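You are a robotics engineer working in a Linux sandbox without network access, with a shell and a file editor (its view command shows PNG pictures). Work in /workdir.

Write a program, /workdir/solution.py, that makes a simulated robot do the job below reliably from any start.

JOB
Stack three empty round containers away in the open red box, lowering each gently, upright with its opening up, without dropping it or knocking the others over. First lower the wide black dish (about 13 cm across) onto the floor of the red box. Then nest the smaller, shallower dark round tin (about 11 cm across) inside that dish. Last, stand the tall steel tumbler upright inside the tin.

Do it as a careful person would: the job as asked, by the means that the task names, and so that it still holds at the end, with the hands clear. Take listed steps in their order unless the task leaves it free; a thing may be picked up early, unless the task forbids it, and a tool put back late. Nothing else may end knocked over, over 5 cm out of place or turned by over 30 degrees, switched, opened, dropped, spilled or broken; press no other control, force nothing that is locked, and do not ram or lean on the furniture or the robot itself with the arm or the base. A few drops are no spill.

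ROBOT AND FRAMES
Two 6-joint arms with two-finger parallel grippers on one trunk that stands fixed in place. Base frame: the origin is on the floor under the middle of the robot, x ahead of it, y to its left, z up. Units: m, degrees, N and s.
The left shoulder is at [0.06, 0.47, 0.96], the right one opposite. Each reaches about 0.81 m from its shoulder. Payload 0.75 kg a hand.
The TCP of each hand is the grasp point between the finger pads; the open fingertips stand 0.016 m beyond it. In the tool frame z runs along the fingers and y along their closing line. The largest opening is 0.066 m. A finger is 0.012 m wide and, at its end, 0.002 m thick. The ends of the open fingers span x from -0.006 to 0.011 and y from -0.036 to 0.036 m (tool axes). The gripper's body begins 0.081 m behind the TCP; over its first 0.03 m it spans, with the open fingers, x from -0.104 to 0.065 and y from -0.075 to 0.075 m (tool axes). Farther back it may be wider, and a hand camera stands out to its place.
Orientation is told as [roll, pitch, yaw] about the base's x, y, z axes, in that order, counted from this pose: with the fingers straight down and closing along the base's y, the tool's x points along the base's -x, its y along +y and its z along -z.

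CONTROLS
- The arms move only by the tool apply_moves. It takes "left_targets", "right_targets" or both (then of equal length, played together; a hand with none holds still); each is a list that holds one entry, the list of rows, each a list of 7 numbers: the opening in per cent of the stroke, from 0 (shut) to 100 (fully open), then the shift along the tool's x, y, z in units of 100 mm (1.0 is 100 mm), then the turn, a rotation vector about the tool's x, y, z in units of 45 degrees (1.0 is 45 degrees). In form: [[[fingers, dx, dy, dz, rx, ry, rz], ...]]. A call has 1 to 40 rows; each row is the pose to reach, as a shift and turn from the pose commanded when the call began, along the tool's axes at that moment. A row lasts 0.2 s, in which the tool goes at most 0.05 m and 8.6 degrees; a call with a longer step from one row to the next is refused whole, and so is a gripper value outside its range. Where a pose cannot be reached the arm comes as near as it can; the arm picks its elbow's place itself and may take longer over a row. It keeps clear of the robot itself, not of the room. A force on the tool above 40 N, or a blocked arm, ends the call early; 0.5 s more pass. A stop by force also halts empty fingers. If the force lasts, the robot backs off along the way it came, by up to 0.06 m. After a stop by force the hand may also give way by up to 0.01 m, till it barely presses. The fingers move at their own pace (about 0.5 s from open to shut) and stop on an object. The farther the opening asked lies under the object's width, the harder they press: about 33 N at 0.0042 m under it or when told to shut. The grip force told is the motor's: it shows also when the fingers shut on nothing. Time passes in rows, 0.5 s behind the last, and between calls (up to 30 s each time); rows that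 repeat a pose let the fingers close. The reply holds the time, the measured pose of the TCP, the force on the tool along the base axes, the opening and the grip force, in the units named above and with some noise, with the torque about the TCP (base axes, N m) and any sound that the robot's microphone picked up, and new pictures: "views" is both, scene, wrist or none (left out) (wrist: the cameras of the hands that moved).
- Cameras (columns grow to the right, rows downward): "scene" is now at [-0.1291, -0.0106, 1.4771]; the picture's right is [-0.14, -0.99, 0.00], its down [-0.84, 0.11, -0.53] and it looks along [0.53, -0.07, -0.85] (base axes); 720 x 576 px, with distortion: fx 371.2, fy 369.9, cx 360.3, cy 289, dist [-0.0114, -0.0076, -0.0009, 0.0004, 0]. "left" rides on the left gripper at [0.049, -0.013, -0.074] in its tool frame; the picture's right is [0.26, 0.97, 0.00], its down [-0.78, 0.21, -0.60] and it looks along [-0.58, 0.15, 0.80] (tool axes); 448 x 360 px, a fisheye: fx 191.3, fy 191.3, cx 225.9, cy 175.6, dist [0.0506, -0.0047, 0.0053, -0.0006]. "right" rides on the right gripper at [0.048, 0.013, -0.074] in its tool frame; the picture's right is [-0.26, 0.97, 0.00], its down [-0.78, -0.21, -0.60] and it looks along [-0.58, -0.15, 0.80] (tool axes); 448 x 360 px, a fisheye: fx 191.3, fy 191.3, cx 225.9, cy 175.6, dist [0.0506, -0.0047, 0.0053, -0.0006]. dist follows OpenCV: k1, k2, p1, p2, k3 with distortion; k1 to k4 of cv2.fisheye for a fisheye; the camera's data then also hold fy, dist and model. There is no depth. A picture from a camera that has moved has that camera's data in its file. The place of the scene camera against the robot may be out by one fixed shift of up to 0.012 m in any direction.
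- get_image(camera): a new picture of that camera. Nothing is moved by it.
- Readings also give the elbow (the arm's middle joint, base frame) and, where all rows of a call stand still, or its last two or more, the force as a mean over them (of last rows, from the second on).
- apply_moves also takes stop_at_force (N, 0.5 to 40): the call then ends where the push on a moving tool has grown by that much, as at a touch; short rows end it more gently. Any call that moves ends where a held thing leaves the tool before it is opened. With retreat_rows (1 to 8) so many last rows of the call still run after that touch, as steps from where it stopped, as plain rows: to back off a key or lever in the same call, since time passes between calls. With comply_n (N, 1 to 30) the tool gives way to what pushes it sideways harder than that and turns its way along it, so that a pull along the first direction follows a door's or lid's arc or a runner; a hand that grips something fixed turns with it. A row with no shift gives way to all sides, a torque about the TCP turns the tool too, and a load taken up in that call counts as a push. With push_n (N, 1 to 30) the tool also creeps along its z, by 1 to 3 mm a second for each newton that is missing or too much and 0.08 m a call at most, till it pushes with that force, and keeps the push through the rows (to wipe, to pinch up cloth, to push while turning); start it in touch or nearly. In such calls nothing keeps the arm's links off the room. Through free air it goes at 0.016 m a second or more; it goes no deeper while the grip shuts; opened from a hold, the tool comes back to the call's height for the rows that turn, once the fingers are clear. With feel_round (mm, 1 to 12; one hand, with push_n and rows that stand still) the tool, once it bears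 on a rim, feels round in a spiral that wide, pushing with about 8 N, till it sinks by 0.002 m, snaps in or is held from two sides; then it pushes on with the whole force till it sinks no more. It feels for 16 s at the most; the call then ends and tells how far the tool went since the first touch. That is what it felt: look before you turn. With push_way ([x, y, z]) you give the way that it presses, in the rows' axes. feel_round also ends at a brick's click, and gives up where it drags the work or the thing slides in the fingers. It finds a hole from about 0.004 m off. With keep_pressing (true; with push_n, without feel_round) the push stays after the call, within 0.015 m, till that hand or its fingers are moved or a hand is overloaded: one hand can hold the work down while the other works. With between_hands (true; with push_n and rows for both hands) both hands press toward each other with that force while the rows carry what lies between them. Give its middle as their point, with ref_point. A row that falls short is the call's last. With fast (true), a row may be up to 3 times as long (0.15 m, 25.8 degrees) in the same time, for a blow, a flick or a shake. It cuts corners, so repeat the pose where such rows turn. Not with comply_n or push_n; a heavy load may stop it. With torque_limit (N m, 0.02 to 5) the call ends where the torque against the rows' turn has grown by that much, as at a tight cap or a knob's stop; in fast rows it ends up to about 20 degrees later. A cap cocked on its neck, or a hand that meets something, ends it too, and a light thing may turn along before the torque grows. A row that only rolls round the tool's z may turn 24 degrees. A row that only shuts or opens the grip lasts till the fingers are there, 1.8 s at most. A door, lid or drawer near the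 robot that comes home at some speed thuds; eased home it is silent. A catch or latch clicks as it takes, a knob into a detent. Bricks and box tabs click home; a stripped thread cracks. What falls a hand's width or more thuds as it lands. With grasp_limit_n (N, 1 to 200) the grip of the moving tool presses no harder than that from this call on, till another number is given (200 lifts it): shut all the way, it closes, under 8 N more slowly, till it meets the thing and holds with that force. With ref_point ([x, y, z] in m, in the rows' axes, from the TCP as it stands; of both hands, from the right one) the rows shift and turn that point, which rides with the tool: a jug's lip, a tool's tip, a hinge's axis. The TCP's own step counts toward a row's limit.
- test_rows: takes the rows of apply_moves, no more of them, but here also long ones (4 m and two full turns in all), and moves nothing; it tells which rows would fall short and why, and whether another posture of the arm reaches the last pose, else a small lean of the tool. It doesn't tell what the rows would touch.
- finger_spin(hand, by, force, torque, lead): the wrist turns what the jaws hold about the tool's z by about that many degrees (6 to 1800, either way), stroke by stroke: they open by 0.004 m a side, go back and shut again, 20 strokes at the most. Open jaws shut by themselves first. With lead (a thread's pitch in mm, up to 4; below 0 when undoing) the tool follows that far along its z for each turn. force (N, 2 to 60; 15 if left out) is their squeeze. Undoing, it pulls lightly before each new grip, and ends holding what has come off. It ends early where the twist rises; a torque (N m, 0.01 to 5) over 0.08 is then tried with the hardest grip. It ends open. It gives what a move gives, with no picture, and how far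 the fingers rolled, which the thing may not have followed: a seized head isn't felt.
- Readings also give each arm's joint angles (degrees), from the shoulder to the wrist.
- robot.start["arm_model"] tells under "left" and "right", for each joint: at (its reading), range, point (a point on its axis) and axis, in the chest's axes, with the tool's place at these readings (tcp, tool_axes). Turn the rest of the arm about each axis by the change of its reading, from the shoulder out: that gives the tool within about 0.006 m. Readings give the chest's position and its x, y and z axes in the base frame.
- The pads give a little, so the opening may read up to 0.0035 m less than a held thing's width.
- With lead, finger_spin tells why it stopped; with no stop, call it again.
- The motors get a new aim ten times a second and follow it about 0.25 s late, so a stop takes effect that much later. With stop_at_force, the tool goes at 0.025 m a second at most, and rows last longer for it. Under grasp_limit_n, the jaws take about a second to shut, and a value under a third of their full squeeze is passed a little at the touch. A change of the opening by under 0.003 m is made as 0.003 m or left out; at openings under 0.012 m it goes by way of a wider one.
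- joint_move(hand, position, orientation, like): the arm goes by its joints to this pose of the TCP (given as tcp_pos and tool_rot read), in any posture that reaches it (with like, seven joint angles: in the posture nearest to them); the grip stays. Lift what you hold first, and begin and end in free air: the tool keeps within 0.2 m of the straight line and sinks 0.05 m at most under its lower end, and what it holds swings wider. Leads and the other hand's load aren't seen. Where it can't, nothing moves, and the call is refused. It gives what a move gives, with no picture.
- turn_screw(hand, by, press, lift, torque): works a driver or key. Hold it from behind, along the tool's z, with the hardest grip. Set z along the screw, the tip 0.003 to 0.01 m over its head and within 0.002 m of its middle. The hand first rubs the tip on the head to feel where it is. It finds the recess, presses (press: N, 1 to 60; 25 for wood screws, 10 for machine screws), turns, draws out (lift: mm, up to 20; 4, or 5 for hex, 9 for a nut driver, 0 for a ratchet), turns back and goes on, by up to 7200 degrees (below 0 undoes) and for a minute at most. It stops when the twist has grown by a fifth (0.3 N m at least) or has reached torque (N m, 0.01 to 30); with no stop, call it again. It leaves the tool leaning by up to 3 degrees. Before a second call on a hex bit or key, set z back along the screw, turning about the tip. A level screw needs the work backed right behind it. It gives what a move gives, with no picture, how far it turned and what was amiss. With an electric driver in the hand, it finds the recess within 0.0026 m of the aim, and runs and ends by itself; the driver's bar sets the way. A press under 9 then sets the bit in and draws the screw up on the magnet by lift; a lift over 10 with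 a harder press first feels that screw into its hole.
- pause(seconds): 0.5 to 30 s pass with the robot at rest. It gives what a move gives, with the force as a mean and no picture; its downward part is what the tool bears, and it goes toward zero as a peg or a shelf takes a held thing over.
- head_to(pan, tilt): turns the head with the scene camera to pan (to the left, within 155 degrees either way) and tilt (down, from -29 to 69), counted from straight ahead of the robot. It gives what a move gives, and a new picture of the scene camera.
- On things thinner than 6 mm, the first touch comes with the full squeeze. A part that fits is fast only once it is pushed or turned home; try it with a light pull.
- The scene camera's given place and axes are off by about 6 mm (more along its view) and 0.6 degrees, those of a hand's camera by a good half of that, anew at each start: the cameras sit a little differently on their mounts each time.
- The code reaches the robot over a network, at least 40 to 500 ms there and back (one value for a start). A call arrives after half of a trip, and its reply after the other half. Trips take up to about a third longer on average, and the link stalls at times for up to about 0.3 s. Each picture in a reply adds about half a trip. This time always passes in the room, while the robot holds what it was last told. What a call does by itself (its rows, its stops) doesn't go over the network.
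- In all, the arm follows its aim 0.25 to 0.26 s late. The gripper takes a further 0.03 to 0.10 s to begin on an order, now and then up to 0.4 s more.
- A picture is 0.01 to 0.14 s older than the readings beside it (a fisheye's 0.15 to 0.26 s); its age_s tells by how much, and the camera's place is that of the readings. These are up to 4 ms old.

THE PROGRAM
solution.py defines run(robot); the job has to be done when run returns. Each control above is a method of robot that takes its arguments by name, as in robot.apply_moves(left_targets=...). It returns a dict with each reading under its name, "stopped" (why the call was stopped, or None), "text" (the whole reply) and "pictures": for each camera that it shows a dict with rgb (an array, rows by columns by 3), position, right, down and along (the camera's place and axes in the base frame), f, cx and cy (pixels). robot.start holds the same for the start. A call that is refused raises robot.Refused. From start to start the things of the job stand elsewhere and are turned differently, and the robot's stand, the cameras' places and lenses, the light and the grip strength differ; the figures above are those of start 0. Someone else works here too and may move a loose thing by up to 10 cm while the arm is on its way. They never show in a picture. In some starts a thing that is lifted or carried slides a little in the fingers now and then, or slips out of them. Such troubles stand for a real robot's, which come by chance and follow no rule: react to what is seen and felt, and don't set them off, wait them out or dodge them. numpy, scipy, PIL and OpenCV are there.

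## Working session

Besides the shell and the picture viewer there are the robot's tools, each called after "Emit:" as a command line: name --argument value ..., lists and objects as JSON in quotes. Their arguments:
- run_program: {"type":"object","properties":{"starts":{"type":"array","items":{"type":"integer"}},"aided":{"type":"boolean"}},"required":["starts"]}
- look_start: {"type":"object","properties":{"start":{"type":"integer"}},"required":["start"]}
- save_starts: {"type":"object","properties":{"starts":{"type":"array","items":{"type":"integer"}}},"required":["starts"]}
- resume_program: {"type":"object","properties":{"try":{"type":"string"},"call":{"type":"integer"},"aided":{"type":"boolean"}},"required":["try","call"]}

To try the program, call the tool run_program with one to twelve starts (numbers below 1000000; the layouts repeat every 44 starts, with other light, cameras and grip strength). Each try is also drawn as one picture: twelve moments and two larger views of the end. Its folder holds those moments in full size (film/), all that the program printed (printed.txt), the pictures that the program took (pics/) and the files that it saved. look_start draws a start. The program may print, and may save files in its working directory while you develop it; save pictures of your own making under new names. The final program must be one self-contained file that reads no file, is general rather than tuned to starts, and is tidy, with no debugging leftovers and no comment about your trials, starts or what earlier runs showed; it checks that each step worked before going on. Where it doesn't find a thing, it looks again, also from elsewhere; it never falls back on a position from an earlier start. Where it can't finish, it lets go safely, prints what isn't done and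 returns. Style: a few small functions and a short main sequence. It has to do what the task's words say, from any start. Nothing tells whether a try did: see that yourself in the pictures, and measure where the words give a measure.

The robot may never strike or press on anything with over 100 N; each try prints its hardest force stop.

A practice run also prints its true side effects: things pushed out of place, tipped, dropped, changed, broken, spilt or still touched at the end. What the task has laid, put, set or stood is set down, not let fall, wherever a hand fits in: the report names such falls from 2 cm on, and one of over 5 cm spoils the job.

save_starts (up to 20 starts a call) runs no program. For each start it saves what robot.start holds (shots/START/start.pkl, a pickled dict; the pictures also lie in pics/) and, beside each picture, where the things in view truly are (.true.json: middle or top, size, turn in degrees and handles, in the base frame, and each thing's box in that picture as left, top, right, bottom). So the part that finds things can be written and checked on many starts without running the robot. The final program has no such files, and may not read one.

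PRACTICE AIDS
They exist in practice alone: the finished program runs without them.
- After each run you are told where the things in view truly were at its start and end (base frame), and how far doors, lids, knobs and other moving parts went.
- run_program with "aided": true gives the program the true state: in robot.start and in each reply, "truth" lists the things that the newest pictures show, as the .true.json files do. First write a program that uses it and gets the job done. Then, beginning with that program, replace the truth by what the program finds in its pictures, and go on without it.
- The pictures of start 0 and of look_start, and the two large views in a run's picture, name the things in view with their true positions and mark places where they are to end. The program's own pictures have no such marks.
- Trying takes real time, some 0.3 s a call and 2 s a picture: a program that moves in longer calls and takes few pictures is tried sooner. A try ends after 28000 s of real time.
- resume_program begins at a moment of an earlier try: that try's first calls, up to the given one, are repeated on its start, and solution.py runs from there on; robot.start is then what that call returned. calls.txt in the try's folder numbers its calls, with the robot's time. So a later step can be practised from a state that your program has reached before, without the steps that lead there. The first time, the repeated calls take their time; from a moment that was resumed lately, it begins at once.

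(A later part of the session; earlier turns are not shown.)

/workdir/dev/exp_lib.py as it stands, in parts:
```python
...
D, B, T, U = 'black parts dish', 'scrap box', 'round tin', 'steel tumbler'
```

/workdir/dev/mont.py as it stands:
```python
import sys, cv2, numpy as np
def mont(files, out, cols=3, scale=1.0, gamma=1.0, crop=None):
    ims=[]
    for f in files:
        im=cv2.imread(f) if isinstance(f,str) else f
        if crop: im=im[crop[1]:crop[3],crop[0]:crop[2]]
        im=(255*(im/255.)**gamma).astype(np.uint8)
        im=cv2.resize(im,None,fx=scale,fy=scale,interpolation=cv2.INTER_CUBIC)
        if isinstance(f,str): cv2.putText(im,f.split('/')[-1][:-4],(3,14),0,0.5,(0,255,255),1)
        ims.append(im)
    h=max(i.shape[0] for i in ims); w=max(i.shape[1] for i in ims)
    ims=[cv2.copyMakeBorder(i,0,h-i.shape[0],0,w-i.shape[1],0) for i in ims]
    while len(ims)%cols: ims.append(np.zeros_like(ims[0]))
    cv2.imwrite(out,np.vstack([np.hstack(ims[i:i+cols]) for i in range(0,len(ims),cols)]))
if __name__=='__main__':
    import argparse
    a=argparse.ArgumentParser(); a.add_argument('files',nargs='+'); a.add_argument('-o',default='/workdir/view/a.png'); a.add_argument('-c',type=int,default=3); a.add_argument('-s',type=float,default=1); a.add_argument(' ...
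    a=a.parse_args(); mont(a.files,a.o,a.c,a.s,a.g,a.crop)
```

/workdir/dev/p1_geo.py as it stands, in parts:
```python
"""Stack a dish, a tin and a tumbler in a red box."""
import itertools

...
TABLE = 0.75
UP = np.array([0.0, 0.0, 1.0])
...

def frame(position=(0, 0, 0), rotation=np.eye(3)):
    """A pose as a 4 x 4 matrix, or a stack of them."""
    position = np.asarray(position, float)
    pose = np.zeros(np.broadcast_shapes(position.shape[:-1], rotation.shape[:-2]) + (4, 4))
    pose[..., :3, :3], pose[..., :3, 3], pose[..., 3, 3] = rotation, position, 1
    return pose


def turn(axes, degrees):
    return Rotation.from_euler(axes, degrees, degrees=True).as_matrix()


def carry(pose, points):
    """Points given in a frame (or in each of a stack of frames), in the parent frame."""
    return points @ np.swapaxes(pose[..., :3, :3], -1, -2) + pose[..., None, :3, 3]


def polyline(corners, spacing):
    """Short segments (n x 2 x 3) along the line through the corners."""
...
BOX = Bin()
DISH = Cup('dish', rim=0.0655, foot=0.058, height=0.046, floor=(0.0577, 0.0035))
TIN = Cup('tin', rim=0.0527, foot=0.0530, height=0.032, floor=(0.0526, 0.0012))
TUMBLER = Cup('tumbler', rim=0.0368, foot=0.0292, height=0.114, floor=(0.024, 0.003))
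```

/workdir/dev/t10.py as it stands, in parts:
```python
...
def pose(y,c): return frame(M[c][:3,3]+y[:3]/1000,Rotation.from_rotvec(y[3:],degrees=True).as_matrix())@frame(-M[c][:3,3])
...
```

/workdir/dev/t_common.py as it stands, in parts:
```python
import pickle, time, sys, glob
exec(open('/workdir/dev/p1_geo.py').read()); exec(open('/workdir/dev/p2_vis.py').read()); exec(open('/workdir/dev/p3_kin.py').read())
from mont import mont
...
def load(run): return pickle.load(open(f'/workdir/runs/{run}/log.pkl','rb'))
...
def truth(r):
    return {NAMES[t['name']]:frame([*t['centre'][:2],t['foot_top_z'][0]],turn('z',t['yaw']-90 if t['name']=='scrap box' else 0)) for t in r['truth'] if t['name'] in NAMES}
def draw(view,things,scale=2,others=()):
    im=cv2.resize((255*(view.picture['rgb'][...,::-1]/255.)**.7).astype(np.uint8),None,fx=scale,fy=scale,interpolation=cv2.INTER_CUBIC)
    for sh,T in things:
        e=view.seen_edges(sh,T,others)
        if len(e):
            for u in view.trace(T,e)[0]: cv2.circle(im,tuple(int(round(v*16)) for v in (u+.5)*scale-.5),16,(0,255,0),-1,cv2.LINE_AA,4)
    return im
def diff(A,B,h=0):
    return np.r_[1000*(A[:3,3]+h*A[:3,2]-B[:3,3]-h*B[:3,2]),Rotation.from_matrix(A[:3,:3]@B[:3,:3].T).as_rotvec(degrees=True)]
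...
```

```bash
cd /workdir/dev; python3 - <<'E'
s=open('p1_geo.py').read()
s=s.replace("floor=(0.024, 0.003)","floor=(0.0234, 0.003)")
open('p1_geo.py','w').write(s)
E
cat > p2_vis.py <<'E'


# ---------------------------------------------------------------- seeing

Fit = collections.namedtuple('Fit', 'pose score covariance')


def nudged(pose, pivot, change):
    """A pose shifted by change[:3] and turned about the pivot by change[3:] (degrees)."""
    return frame(pivot + change[:3], Rotation.from_rotvec(change[3:], degrees=True).as_matrix()) @ frame(-pivot) @ pose


def top_of(shape, pose):
    return pose[:3, 3] + shape.height * pose[:3, 2]


def hides(shape, pose, points, eye):
    """Which points a thing hides from the eye."""
    points, eye = carry(np.linalg.inv(pose), points), carry(np.linalg.inv(pose), eye[None])[0]
    way = eye - points
    start, end = np.clip(np.add.outer([-0.002, shape.height + 0.002], -points[:, 2]) / np.maximum(way[:, 2], 1e-3), 0, 1)
    ray = points[:, None] + way[:, None] * np.linspace(start, end, 41)[1:].T[..., None]
    outside, top = shape.outside(ray)
    solid = (ray[..., 2] < top - 0.001) & (ray[..., 2] > 0)
    through_wall = ((outside[:, 1:] * outside[:, :-1] < 0) & solid[:, 1:] & solid[:, :-1]).any(1)
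    return through_wall | (points[:, 2] < -0.002) & (outside[:, 0] < 0)


class View:
    """A picture with its camera model and its maps of edge directions."""

    def __init__(self, picture, camera=None):
        self.picture = picture
        camera = camera_of(picture) if camera is None else camera
        self.eye, self.axes = camera[:3, 3], camera[:3, :3]
        rgb = np.log(picture['rgb'].astype(np.float32) + 10)
        self.redness = np.clip((rgb[..., 0] - rgb[..., 1:].max(2) - 0.2) / 0.8, 0, 1)
        self.grey_edges, self.red_edges = edge_map(rgb.mean(2), 0.01), edge_map(self.redness, 0.05)
        self.clear = np.ones_like(self.redness)
        if picture['model'] == 'fisheye':
            v, u = np.indices(self.clear.shape)
            self.clear[np.hypot(u - picture['cx'], v - picture['cy']) > 1.17 * picture['f']] = 0

    def cover(self, points):
        """Leave out the part of the picture that a convex body with these corners takes."""
        cv2.fillConvexPoly(self.clear, cv2.convexHull(self.project(points).astype(np.int32)), 0)

    def project(self, points):
        x, y, z = np.moveaxis((points - self.eye) @ self.axes, -1, 0)
        pic, k, r = self.picture, self.picture['dist'], np.hypot(x, y) + 1e-9
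        if pic['model'] == 'fisheye':
            t = np.minimum(np.arctan2(r, z), 1.6)
            bent = t * np.polyval([k[3], k[2], k[1], k[0], 1], t * t)
        else:
            t = np.tan(np.minimum(np.arctan2(r, z), 1.1))
            bent = t * np.polyval([k[4], k[1], k[0], 1], t * t)
        return np.stack([pic['cx'] + pic['f'] * bent * x / r, pic['cy'] + pic['fy'] * bent * y / r], -1)

    def trace(self, pose, edges):
        """The pixels and the normals of a thing's edges."""
        a, b = self.project(carry(pose, edges[:, 0])), self.project(carry(pose, edges[:, 1]))
        normal = (b - a)[..., ::-1] * [1, -1]
        return (a + b) / 2, normal / (np.linalg.norm(normal, axis=-1, keepdims=True) + 1e-9)

    def seen_edges(self, shape, pose, others=()):
        edges = shape.edges(carry(np.linalg.inv(pose), self.eye[None])[0])
        points = carry(pose, edges.mean(1))
        seen = sample(self.clear, self.project(points)[None])[0] > 0.99
        for thing in ((shape, pose), *others):
            seen &= ~hides(*thing, points, self.eye)
        return edges[seen]

    def refine(self, shape, guess, spread, others=(), pivot=None):
        """Pull a thing's pose onto the edges near it; the score is the share of its edges found."""
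        field, spread = self.red_edges if shape is BOX else self.grey_edges, np.array(spread, float)
        pivot = top_of(shape, guess) if pivot is None else pivot
        x = np.zeros(6)
        for width in (4, 3, 2.5, 2, 1.5, 1.5, 1.2, 1.2):
            poses = np.array([nudged(guess, pivot, (x + d) * spread) for d in np.vstack([np.zeros(6), np.eye(6) / 100])])
            edges = self.seen_edges(shape, poses[0], others)
            if len(edges) < 12:
                return Fit(guess, 0.0, np.diag(spread ** 2))
            (pixels, *shifted), (normal, *_) = self.trace(poses, edges)
            slope = 100 * ((shifted - pixels) * normal).sum(2).T
            offsets = np.linspace(-2.5, 2.5, 21) * width
            for _ in range(3):
                across = response(field, pixels[:, None] + offsets[:, None] * normal[:, None], normal[:, None])
                pull = np.maximum(across, 0) ** 2 * np.exp(-0.5 * (offsets / width) ** 2) * width / 4
                weight = pull.sum(1) / (pull.sum(1) + 0.15) / (2 * width) ** 2
                covariance = np.linalg.inv(slope.T * weight @ slope + np.eye(6))
                step = covariance @ (slope.T @ (weight * (pull @ offsets) / (pull.sum(1) + 1e-9)) - x)
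                x, pixels = x + step, pixels + (slope @ step)[:, None] * normal
        score = np.clip(across[:, 7:14].max(1) / 0.6, 0, 1).mean()
        return Fit(nudged(guess, pivot, x * spread), score, covariance * np.outer(spread, spread))

    def find(self, shape, poses, spread, others=(), pivot=None, tries=4):
        """The best fit of a thing, starting from the likeliest of many poses."""
        field = cv2.GaussianBlur(self.red_edges if shape is BOX else self.grey_edges, (0, 0), 2 if shape is BOX else 1.2)
        field *= self.clear[..., None]
        edges = shape.edges(carry(np.linalg.inv(poses[len(poses) // 2]), self.eye[None])[0])[::2]
        score = np.concatenate([response(field, *self.trace(poses[i:i + 2000], edges)).mean(1)
                                for i in range(0, len(poses), 2000)])
        fits = []
        for _ in range(tries):
            best = poses[score.argmax()]
            fits.append(self.refine(shape, best, spread, others, pivot))
            score[(np.linalg.norm(poses[:, :3, 3] - best[:3, 3], axis=1) < 0.01) & (poses[:, :3, 0] @ best[:3, 0] > 0.9)] = -1
        return max(fits, key=lambda fit: fit.score)


def camera_of(picture):
    return frame(picture['position'], np.column_stack([picture[k] for k in ('right', 'down', 'along')]))


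def edge_map(image, noise):
    """The gradient with its angle doubled, scaled so that any clean edge gives about 1."""
    image = cv2.GaussianBlur(image, (0, 0), 0.6)
    gx, gy = cv2.Sobel(image, -1, 1, 0) / 8, cv2.Sobel(image, -1, 0, 1) / 8
    power = cv2.GaussianBlur(gx * gx + gy * gy, (0, 0), 2.5) + noise ** 2
    return np.dstack([gx * gx - gy * gy, 2 * gx * gy]) / (2.5 * power[..., None])


def sample(image, pixels):
    return cv2.remap(image, pixels.astype(np.float32), None, cv2.INTER_LINEAR)


def response(field, pixels, normal):
    """How clearly the picture shows an edge with this normal at these pixels."""
    found, nx, ny = sample(field, pixels), normal[..., 0], normal[..., 1]
    return found[..., 0] * (nx * nx - ny * ny) + found[..., 1] * 2 * nx * ny


def grid(*ranges):
    return np.stack(np.meshgrid(*ranges, indexing='ij'), -1).reshape(-1, len(ranges))


def distance_to(shape, pose, points):
    """How far points are from a thing taken as solid."""
    local = carry(np.linalg.inv(pose), points)
    return np.maximum(shape.outside(local)[0], local[..., 2] - shape.height)


FLAT = (0.005, 0.005, 0.0001, 0.01, 0.01, 4)


def search_table(view, shape, others):
    """The best fit of a thing that stands anywhere on the table, clear of the others."""
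    step = 0.008 if shape is BOX else 0.004
    spots = grid(np.arange(0.28, 0.72, step), np.arange(-0.68, 0.62, step), [TABLE])
    if shape is BOX:
        spots = spots[sample(cv2.blur(view.redness, (31, 31)), view.project(spots + 0.06 * UP)[None])[0] > 0.3]
        yaws = np.tile(np.arange(0, 360, 8), len(spots))
        spots = np.repeat(spots, 45, axis=0)
    else:
        for other in others:
            spots = spots[distance_to(*other, spots) > shape.foot - 0.012]
        yaws = np.degrees(np.arctan2(spots[:, 1] - view.eye[1], spots[:, 0] - view.eye[0]))
    if len(spots) == 0:
        return Fit(None, 0.0, None)
    return view.find(shape, frame(spots, turn('z', yaws[:, None])), FLAT, others, tries=8)


def table_edge(view, nearest):
    """The x of the table's front edge: the last long line before the nearest thing."""
    xs = np.arange(0.2, nearest, 0.002)
    line = polyline([(0, -0.45, TABLE), (0, 0.45, TABLE)], 0.005)
    strength = np.max([response(view.grey_edges, *view.trace(frame(np.outer(xs, [1, 0, 0]), turn('z', a)), line)).mean(1)
                       for a in np.arange(-2, 2.1, 0.5)], 0)
    return xs, strength
E
sed -i 's/^import itertools/import collections/' p1_geo.py
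cat > t13.py <<'E'
from t_common import *
np.set_printoptions(precision=1)
ims=[]
for s in range(100,111):
    r=[r for t,r in load(f'008_start{s}') if t=='survey'][0]; t0=time.time(); v=View(r['pictures']['scene']); T=truth(r); P={}; row=f'{s}'
    for sh in(BOX,DISH,TIN,TUMBLER):
        f=search_table(v,sh,list(P.items())); P[sh]=f.pose; d=diff(f.pose,T[sh])
        g=search_table(v,sh,list(P.items())).score if sh is not BOX else v.refine(BOX,f.pose@frame(rotation=turn('z',180)),FLAT).score
        row+=f' | {sh.name[:3]} {d[[0,1,5]] if sh is BOX else d[:2]} {f.score:.2f} ({g:.2f})'
    xs,st=table_edge(v,.42); pk=[i for i in range(1,len(xs)-1) if st[i]>=max(st[i-1],st[i+1]) and st[i]>.12]
    print(row,'%.1fs'%(time.time()-t0)); print('     ',[(round(xs[i],3).item(),round(st[i].item(),2)) for i in pk])
    if s<104: ims.append(draw(v,P.items(),2.5)[520:1080,480:1400])
mont(ims,'/workdir/view/a.png',2,.85)
E
python3 t13.py
```

```text
100 | red [ 2.7 -8.7 -0.6] 0.70 (0.54) | dis [  0.6 -12.5] 0.93 (0.62) | tin [ 4.3 -6.4] 0.83 (0.57) | tum [ 7.2 -4.2] 0.69 (0.53) 5.4s
      [(0.214, 0.99), (0.23, 0.15), (0.272, 0.7), (0.32, 1.11), (0.334, 0.48), (0.342, 0.7), (0.346, 0.69), (0.35, 0.64)]
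101 | red [1.5 3.2 0.4] 0.82 (0.62) | dis [4.5 2.7] 0.92 (0.62) | tin [3.6 6.6] 0.85 (0.50) | tum [7.8 9. ] 0.69 (0.53) 4.9s
      [(0.216, 1.08), (0.23, 0.26), (0.246, 0.84), (0.262, 0.3), (0.276, 1.06), (0.284, 0.42), (0.288, 0.45), (0.296, 0.66), (0.302, 0.66), (0.308, 0.35)]
102 | red [11.7 -5.2 -0.7] 0.64 (0.54) | dis [ 16.  -12.7] 0.92 (0.67) | tin [11.9 -3.1] 0.91 (0.74) | tum [16.  -2.1] 0.76 (0.55) 5.0s
      [(0.226, 1.07), (0.276, 0.79), (0.29, 0.19), (0.33, 1.18), (0.342, 0.38), (0.348, 0.42), (0.362, 0.87)]
103 | red [-10.2  -2.4   0.4] 0.71 (0.59) | dis [-9.9 -3.4] 0.93 (0.60) | tin [-6.9 -2.1] 0.88 (0.63) | tum [-4.  -1.5] 0.84 (0.55) 5.0s
      [(0.208, 1.09), (0.226, 0.25), (0.24, 0.61), (0.252, 0.4), (0.266, 1.2), (0.28, 0.47), (0.292, 0.84), (0.31, 0.13), (0.326, 0.15), (0.388, 0.15)]
104 | red [-2.9  7.5 -0.8] 0.71 (0.67) | dis [ 0.3 -0.2] 0.94 (0.63) | tin [-6.1  8.2] 0.90 (0.55) | tum [-3.4 10.9] 0.83 (0.53) 5.2s
      [(0.21, 0.98), (0.224, 0.15), (0.264, 0.74), (0.314, 1.24), (0.326, 0.4), (0.338, 0.66), (0.344, 0.88), (0.356, 0.22), (0.362, 0.14), (0.376, 0.13), (0.398, 0.15), (0.416, 0.17)]
105 | red [-1.   3.   0.6] 0.85 (0.67) | dis [-0.6  5. ] 0.91 (0.65) | tin [2.6 6.8] 0.84 (0.55) | tum [1.5 8.8] 0.74 (0.59) 4.9s
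      [(0.216, 0.91), (0.228, 0.26), (0.244, 0.64), (0.258, 0.34), (0.272, 1.13), (0.286, 0.47), (0.294, 0.65), (0.3, 0.72)]
106 | red [18.7  0.5  0.6] 0.71 (0.52) | dis [23.8 -4.5] 0.91 (0.62) | tin [14.2  2.4] 0.88 (0.48) | tum [16.6  5.5] 0.75 (0.52) 5.3s
      [(0.228, 0.96), (0.242, 0.16), (0.246, 0.14), (0.266, 0.22), (0.27, 0.29), (0.28, 0.64), (0.316, 0.18), (0.332, 1.12), (0.346, 0.38), (0.35, 0.35), (0.356, 0.67), (0.364, 0.87), (0.38, 0.21), (0.406, 0.12), (0.412, 0.12)]
107 | red [10.4  5.8  0.3] 0.79 (0.69) | dis [16.7  2. ] 0.93 (0.62) | tin [7.  6.8] 0.87 (0.56) | tum [9.5 9.6] 0.89 (0.63) 5.1s
      [(0.206, 0.18), (0.21, 0.19), (0.224, 1.13), (0.236, 0.37), (0.252, 0.71), (0.268, 0.33), (0.282, 1.12), (0.292, 0.42), (0.302, 0.72), (0.306, 0.72), (0.31, 0.79), (0.346, 0.2), (0.416, 0.12)]
108 | red [-0.1 19.4  0.3] 0.73 (0.56) | dis [-0.9 19.4] 0.92 (0.61) | tin [ 0.4 20.7] 0.89 (0.59) | tum [ 4.5 25.7] 0.92 (0.53) 4.8s
      [(0.216, 1.1), (0.23, 0.38), (0.236, 0.27), (0.244, 0.6), (0.26, 0.3), (0.272, 1.2), (0.286, 0.52), (0.292, 0.6), (0.296, 0.62), (0.3, 0.85)]
109 | red [ 21.4 -11.7   0.6] 0.64 (0.52) | dis [ 18.3 -15.1] 0.91 (0.62) | tin [15.8 -6.8] 0.83 (0.46) | tum [24.5 -5.7] 0.82 (0.48) 5.3s
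      [(0.23, 0.97), (0.284, 0.83), (0.336, 1.07), (0.346, 0.36), (0.352, 0.35), (0.36, 0.66), (0.366, 0.83)]
110 | red [0.3 2.9 0.6] 0.85 (0.61) | dis [-1.9 -0.2] 0.94 (0.63) | tin [1.5 5.3] 0.85 (0.54) | tum [4.1 7.8] 0.92 (0.53) 5.1s
      [(0.212, 0.91), (0.23, 0.13), (0.258, 0.24), (0.268, 0.67), (0.318, 1.12), (0.33, 0.44), (0.334, 0.43), (0.34, 0.67), (0.346, 0.73), (0.366, 0.13), (0.382, 0.17), (0.398, 0.12)]
```

View /workdir/view/a.png

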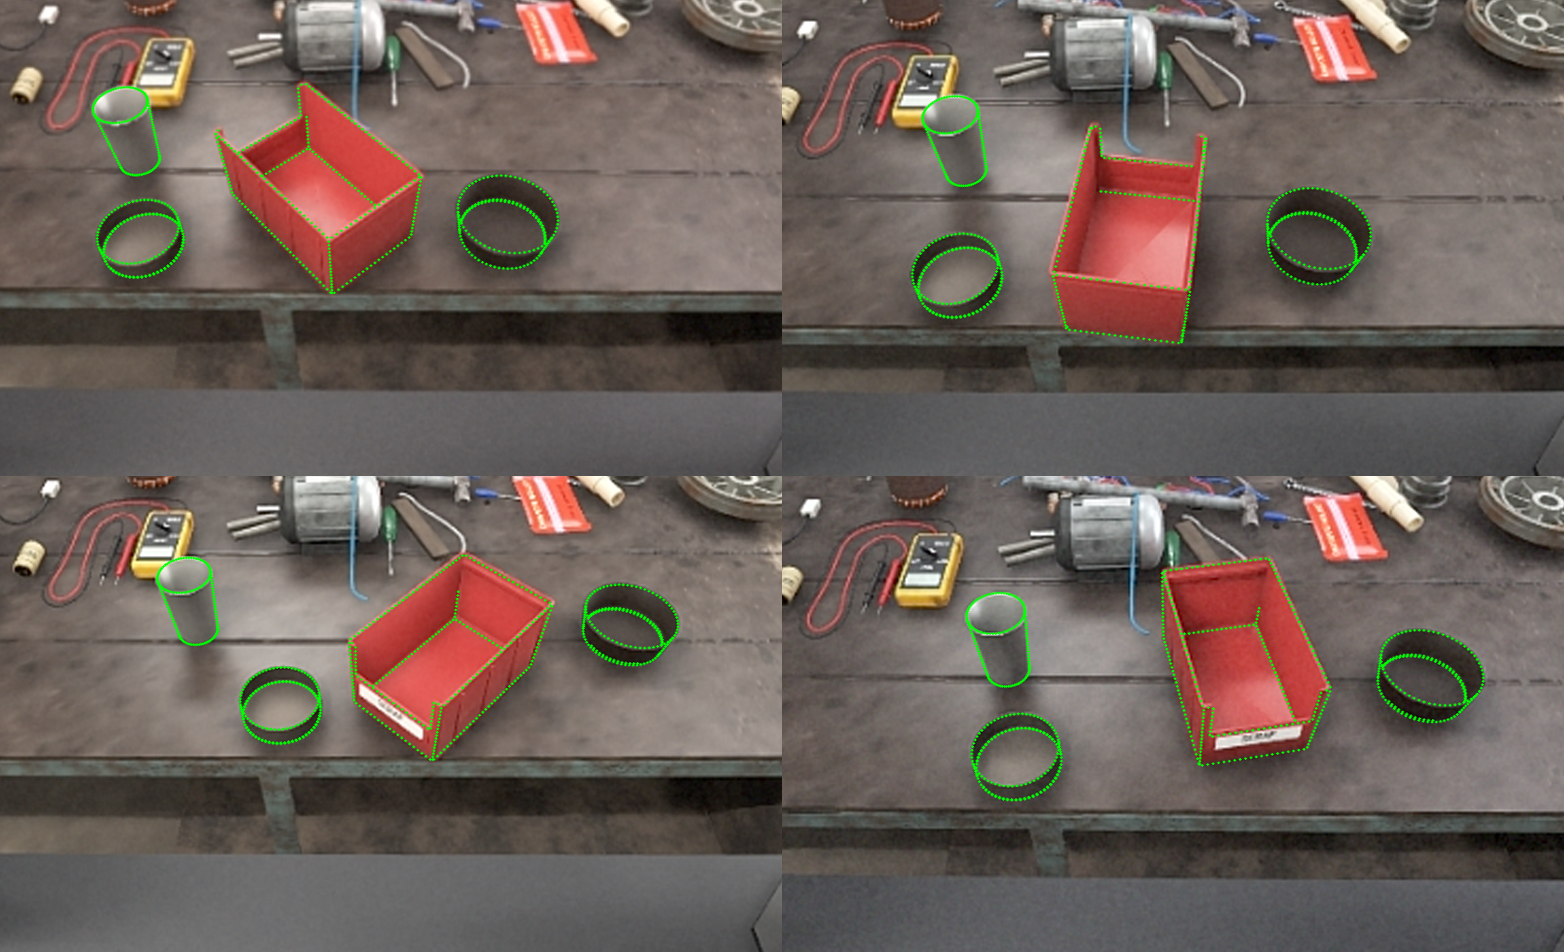

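```bash
cd /workdir/dev; python3 - <<'E'
s=open('p2_vis.py').read()
s=s.replace("'pose score covariance'","'pose score found covariance'")
s=s.replace("return Fit(guess, 0.0, np.diag(spread ** 2))","return Fit(guess, 0.0, 0.0, np.diag(spread ** 2))")
s=s.replace("return Fit(None, 0.0, None)","return Fit(None, 0.0, 0.0, None)")
s=s.replace("""        score = np.clip(across[:, 7:14].max(1) / 0.6, 0, 1).mean()
        return Fit(nudged(guess, pivot, x * spread), score, covariance * np.outer(spread, spread))""","""        found = np.clip(across[:, 8:13].max(1) / 0.6, -1, 1).sum()
        return Fit(nudged(guess, pivot, x * spread), found / len(edges), found, covariance * np.outer(spread, spread))""")
s=s.replace("return max(fits, key=lambda fit: fit.score)","return max(fits, key=lambda fit: fit.found if shape is BOX else fit.score)")
s=s.replace("""        for thing in ((shape, pose), *others):
            seen &= ~hides(*thing, points, self.eye)
""","""        if shape is BOX:
            seen &= sample(self.inner_red, self.project(points)[None])[0] < 0.5
        for thing in ((shape, pose), *others):
            seen &= ~hides(*thing, points, self.eye)
""")
s=s.replace("""        self.clear = np.ones_like(self.redness)
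""","""        self.inner_red, self.clear = cv2.erode(self.redness, np.ones((9, 9))), np.ones_like(self.redness)
""")
s=s.replace("""    xs = np.arange(0.2, nearest, 0.002)""","""    xs = np.arange(0.2, nearest, 0.002)""").replace("    return xs, strength\n","    return xs[strength > 0.5][-1] if (strength > 0.5).any() else nearest\n")
open('p2_vis.py','w').write(s)
E
cat > t13.py <<'E'
from t_common import *
import json
np.set_printoptions(precision=1)
def go(s,pic,T):
    v=View(pic); P={}; row=f'{s}'
    for sh in(BOX,DISH,TIN,TUMBLER):
        f=search_table(v,sh,list(P.items())); P[sh]=f.pose; d=diff(f.pose,T[sh]) if sh in T else np.full(6,99)
        ok='' if np.hypot(*d[:2])<30 and (sh is not BOX or abs(d[5])<3) else 'BAD'
        if sh is BOX: g=v.refine(BOX,f.pose@frame(rotation=turn('z',180)),FLAT); row+=f' box {f.score:.2f} {f.found:.0f} ({g.score:.2f} {g.found:.0f}){ok}'
        else: row+=f' {sh.name[:3]} {f.score:.2f}{ok}'+(f' ({search_table(v,sh,list(P.items())).score:.2f})' if s>=100 else '')
    print(row,'edge %.3f'%table_edge(v,.42),flush=True)
if sys.argv[1]=='a':
    for s in range(100,111):
        r=[r for t,r in load(f'008_start{s}') if t=='survey'][0]; go(s,r['pictures']['scene'],truth(r))
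for s in range(0,12) if sys.argv[1]=='a' else range(12,44):
    r=pickle.load(open(f'/workdir/shots/{s}/start.pkl','rb'))
    go(s,r['pictures']['scene'],truth({'truth':json.load(open(f'/workdir/shots/{s}/pics/000_scene.true.json'))['things']}))
E
export OMP_NUM_THREADS=1; python3 t13.py b > /tmp/o1 & python3 t13.py a; wait; cat /tmp/o1
```

```text
100 box 0.87 155 (0.73 130) dis 0.90 (0.57) tin 0.82 (0.45) tum 0.63 (0.49) edge 0.352
101 box 0.87 141 (0.77 120) dis 0.89 (0.58) tin 0.84 (0.41) tum 0.62 (0.48) edge 0.304
102 box 0.82 148 (0.86 119) dis 0.89 (0.63) tin 0.90 (0.71) tum 0.70 (0.47) edge 0.364
103 box 0.84 158 (0.86 125) dis 0.92 (0.54) tin 0.87 (0.56) tum 0.79 (0.48) edge 0.294
104 box 0.82 163 (0.87 160)BAD dis 0.92 (0.55) tin 0.90 (0.47) tum 0.78 (0.45) edge 0.346
105 box 0.86 180 (0.77 158) dis 0.89 (0.59) tin 0.83 (0.46) tum 0.71 (0.51) edge 0.302
106 box 0.83 148 (0.63 113) dis 0.87 (0.54) tin 0.87 (0.41) tum 0.70 (0.43) edge 0.364
107 box 0.94 147 (0.86 119) dis 0.91 (0.58) tin 0.86 (0.49) tum 0.85 (0.58) edge 0.310
108 box 0.91 156 (0.76 128) dis 0.91 (0.55) tin 0.89 (0.52) tum 0.90 (0.45) edge 0.300
109 box 0.85 139 (0.72 118) dis 0.85 (0.56) tin 0.81 (0.39) tum 0.77 (0.39) edge 0.368
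110 box 0.91 159 (0.79 119) dis 0.94 (0.59) tin 0.85 (0.42) tum 0.90 (0.45) edge 0.350
0 box 0.89 153 (0.75 127) dis 0.89 tin 0.90 tum 0.72 edge 0.352
1 box 0.89 164 (0.80 157) dis 0.89 tin 0.91 tum 0.71 edge 0.296
2 box 0.61 137 (0.63 130) dis 0.86 tin 0.83 tum 0.48BAD edge 0.358
3 box 0.88 150 (0.75 116) dis 0.90 tin 0.90 tum 0.76 edge 0.296
4 box 0.75 126 (0.80 110) dis 0.86 tin 0.87 tum 0.82 edge 0.312
5 box 0.72 146 (0.67 130) dis 0.76 tin 0.81 tum 0.79 edge 0.302
6 box 0.84 140 (0.71 109) dis 0.91 tin 0.79 tum 0.70 edge 0.312
7 box 0.95 154 (0.81 120) dis 0.82 tin 0.81 tum 0.75 edge 0.318
8 box 0.80 167 (0.81 133) dis 0.88 tin 0.82 tum 0.82 edge 0.314
9 box 0.93 152 (0.90 129) dis 0.91 tin 0.85 tum 0.71 edge 0.302
10 box 0.72 122 (0.65 108) dis 0.83 tin 0.86 tum 0.40BAD edge 0.304
11 box 0.62 110 (0.77 103) dis 0.78 tin 0.92 tum 0.79 edge 0.316
12 box 0.86 163 (0.73 139) dis 0.89 tin 0.83 tum 0.66 edge 0.362
13 box 0.79 126 (0.66 103) dis 0.91 tin 0.83 tum 0.50BAD edge 0.302
14 box 0.77 139 (0.81 119) dis 0.79 tin 0.83 tum 0.56BAD edge 0.352
15 box 0.64 120 (0.69 109) dis 0.78BAD tin 0.83 tum 0.65BAD edge 0.320
16 box 0.87 163 (0.79 159) dis 0.92 tin 0.87 tum 0.65 edge 0.354
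17 box 0.69 142 (0.55 107) dis 0.93 tin 0.83 tum 0.69 edge 0.302
18 box 0.70 143 (0.70 141) dis 0.81 tin 0.86 tum 0.44BAD edge 0.372
19 box 0.92 145 (0.81 112) dis 0.88 tin 0.90 tum 0.88 edge 0.308
20 box 0.79 136 (0.66 115) dis 0.86 tin 0.85 tum 0.88 edge 0.316
21 box 0.85 149 (0.75 130) dis 0.91 tin 0.86 tum 0.58 edge 0.354
22 box 0.88 151 (0.77 121) dis 0.90 tin 0.81 tum 0.77 edge 0.362
23 box 0.91 180 (0.75 145) dis 0.92 tin 0.75 tum 0.67 edge 0.308
24 box 0.84 163 (0.76 119) dis 0.91 tin 0.89 tum 0.71 edge 0.350
25 box 0.83 149 (0.93 148)BAD dis 0.91 tin 0.74BAD tum 0.71 edge 0.348
26 box 0.78 143 (0.65 107) dis 0.84 tin 0.86 tum 0.69 edge 0.300
27 box 0.92 141 (0.82 128) dis 0.89 tin 0.83 tum 0.45BAD edge 0.304
28 box 0.75 131 (0.70 125) dis 0.87 tin 0.84 tum 0.89 edge 0.306
29 box 0.67 149 (0.61 123) dis 0.87 tin 0.87 tum 0.67 edge 0.290
30 box 0.84 145 (0.90 138)BAD dis 0.91 tin 0.88 tum 0.46BAD edge 0.296
31 box 0.84 157 (0.87 124) dis 0.91 tin 0.87 tum 0.50BAD edge 0.352
32 box 0.86 146 (0.73 125) dis 0.92 tin 0.87 tum 0.37BAD edge 0.356
33 box 0.87 156 (0.73 130) dis 0.92 tin 0.77 tum 0.48 edge 0.306
34 box 0.89 156 (0.75 131) dis 0.95 tin 0.83 tum 0.62 edge 0.298
35 box 0.93 156 (0.87 121) dis 0.84 tin 0.84BAD tum 0.80 edge 0.308
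36 box 0.61 134 (0.65 130)BAD dis 0.93 tin 0.82 tum 0.57BAD edge 0.286
37 box 0.79 146 (0.69 107) dis 0.84 tin 0.86 tum 0.96 edge 0.366
38 box 0.82 139 (0.69 130) dis 0.90 tin 0.82 tum 0.89 edge 0.292
39 box 0.83 149 (0.82 123) dis 0.80 tin 0.86 tum 0.90 edge 0.292
40 box 0.79 153 (0.81 126) dis 0.91 tin 0.81 tum 0.42BAD edge 0.352
41 box 0.90 154 (0.89 120) dis 0.88 tin 0.80 tum 0.90 edge 0.314
42 box 0.80 129 (0.71 119) dis 0.86 tin 0.86 tum 0.69 edge 0.308
43 box 0.87 131 (0.71 110) dis 0.82 tin 0.81 tum 0.78 edge 0.316
```

```bash
cd /workdir; ls; ls dev; cat dev/p1_geo.py
```

```text
dev
pics
runs
shots
solution.py
start0
view
a1.py
a2.py
a3.py
boxcal.py
cam.py
e1.py
e2.py
e3.py
e4.py
e5.py
e6.py
exp_lib.py
fr.npy
fr.py
kin.py
mont.py
mount.pkl
p1_geo.py
p2_vis.py
p3_kin.py
plan0.py
plan1.py
t1.py
t10.py
t11.py
t12.py
t13.py
t2.py
t3.py
t4.py
t5.py
t6.py
t7.py
t8.py
t9.py
t_common.py
v0.py
"""Stack a dish, a tin and a tumbler in a red box."""
import collections

import cv2
import numpy as np
from scipy.spatial.transform import Rotation

TABLE = 0.75
UP = np.array([0.0, 0.0, 1.0])


# ---------------------------------------------------------------- frames and shapes

def frame(position=(0, 0, 0), rotation=np.eye(3)):
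    """A pose as a 4 x 4 matrix, or a stack of them."""
    position = np.asarray(position, float)
    pose = np.zeros(np.broadcast_shapes(position.shape[:-1], rotation.shape[:-2]) + (4, 4))
    pose[..., :3, :3], pose[..., :3, 3], pose[..., 3, 3] = rotation, position, 1
    return pose


def turn(axes, degrees):
    return Rotation.from_euler(axes, degrees, degrees=True).as_matrix()


def carry(pose, points):
    """Points given in a frame (or in each of a stack of frames), in the parent frame."""
    return points @ np.swapaxes(pose[..., :3, :3], -1, -2) + pose[..., None, :3, 3]


def polyline(corners, spacing):
    """Short segments (n x 2 x 3) along the line through the corners."""
    pieces = []
    for a, b in zip(np.array(corners[:-1]), np.array(corners[1:])):
        points = np.linspace(a, b, max(2, int(np.linalg.norm(b - a) / spacing) + 1))
        pieces.append(np.stack([points[:-1], points[1:]], 1))
    return np.concatenate(pieces)


class Cup:
    """A round open container; its origin is the middle of its foot."""

    def __init__(self, name, rim, foot, height, floor):
        self.name, self.rim, self.foot, self.height, self.floor = name, rim, foot, height, floor

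    def outside(self, p):
        """How far points lie outside the wall, and how high the wall is there."""
        radius = self.foot + (self.rim - self.foot) * np.minimum(p[..., 2] / self.height, 1)
        return np.hypot(p[..., 0], p[..., 1]) - radius + 0.0003, self.height

    def edges(self, eye):
        """The rim, the floor's edge, the foot and the two flanks as seen from the eye."""
        angle = np.linspace(0, 2 * np.pi, 65)
        ring = np.column_stack([np.cos(angle), np.sin(angle), 0 * angle])
        lines = [polyline(r * ring + z * UP, 1) for r, z in ((self.rim, self.height), self.floor, (self.foot, 0))]
        reach = (self.foot + (self.rim - self.foot) * eye[2] / self.height) / np.hypot(*eye[:2])
        if reach < 0.95:
            for a in np.arctan2(eye[1], eye[0]) + np.arccos(reach) * np.array([-1, 1]):
                way = np.array([np.cos(a), np.sin(a), 0])
                lines.append(polyline([self.foot * way, self.rim * way + self.height * UP], 0.005))
        return np.concatenate(lines)


class Bin:
    """The red box; its origin is the middle of its foot and its x points to the low front wall."""
    name, height, front, gap = 'red box', 0.125, 0.067, 0.063
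    top, foot = (0.116, 0.074), (0.112, 0.070)

    def outside(self, p):
        share = np.minimum(p[..., 2] / self.height, 1)
        u, v = (abs(p[..., i]) - self.foot[i] - (self.top[i] - self.foot[i]) * share + 0.001 for i in (0, 1))
        return np.maximum(u, v), np.where((p[..., 0] > 0.1) & (abs(p[..., 1]) < self.gap), self.front, self.height)

    def edges(self, eye):
        (a, b), (c, d), h = self.top, self.foot, self.height
        rim = [(-a, 0, h), (-a, b - 0.001, h), (a, b + 0.001, h), (a, self.gap, h), (a, self.gap, self.front), (a, 0, self.front)]
        halves = rim, [(-c, 0, 0), (-c, d, 0), (c, d, 0), (c, 0, 0)], [(c, d, 0), (a, b, h)], [(-c, d, 0), (-a, b, h)]
        return mirrored(np.concatenate([polyline(corners, 0.007) for corners in halves]))


class Fingers:
    """The outline of the open fingertips in the tool's frame."""
    height = 0.0

    def outside(self, p):
        return np.ones(p.shape[:-1]), 0

    def edges(self, eye):
        return mirrored(polyline([(0.0153, 0.0495, -0.018), (0.0085, 0.0334, 0.0172),
                                  (-0.0012, 0.033, 0.0156), (-0.0175, 0.0375, -0.03)], 0.002))


def mirrored(points):
    return np.concatenate([points, points * [1, -1, 1]])


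BOX = Bin()
DISH = Cup('dish', rim=0.0655, foot=0.058, height=0.046, floor=(0.0577, 0.0035))
TIN = Cup('tin', rim=0.0527, foot=0.0530, height=0.032, floor=(0.0526, 0.0012))
TUMBLER = Cup('tumbler', rim=0.0368, foot=0.0292, height=0.114, floor=(0.0234, 0.003))
```

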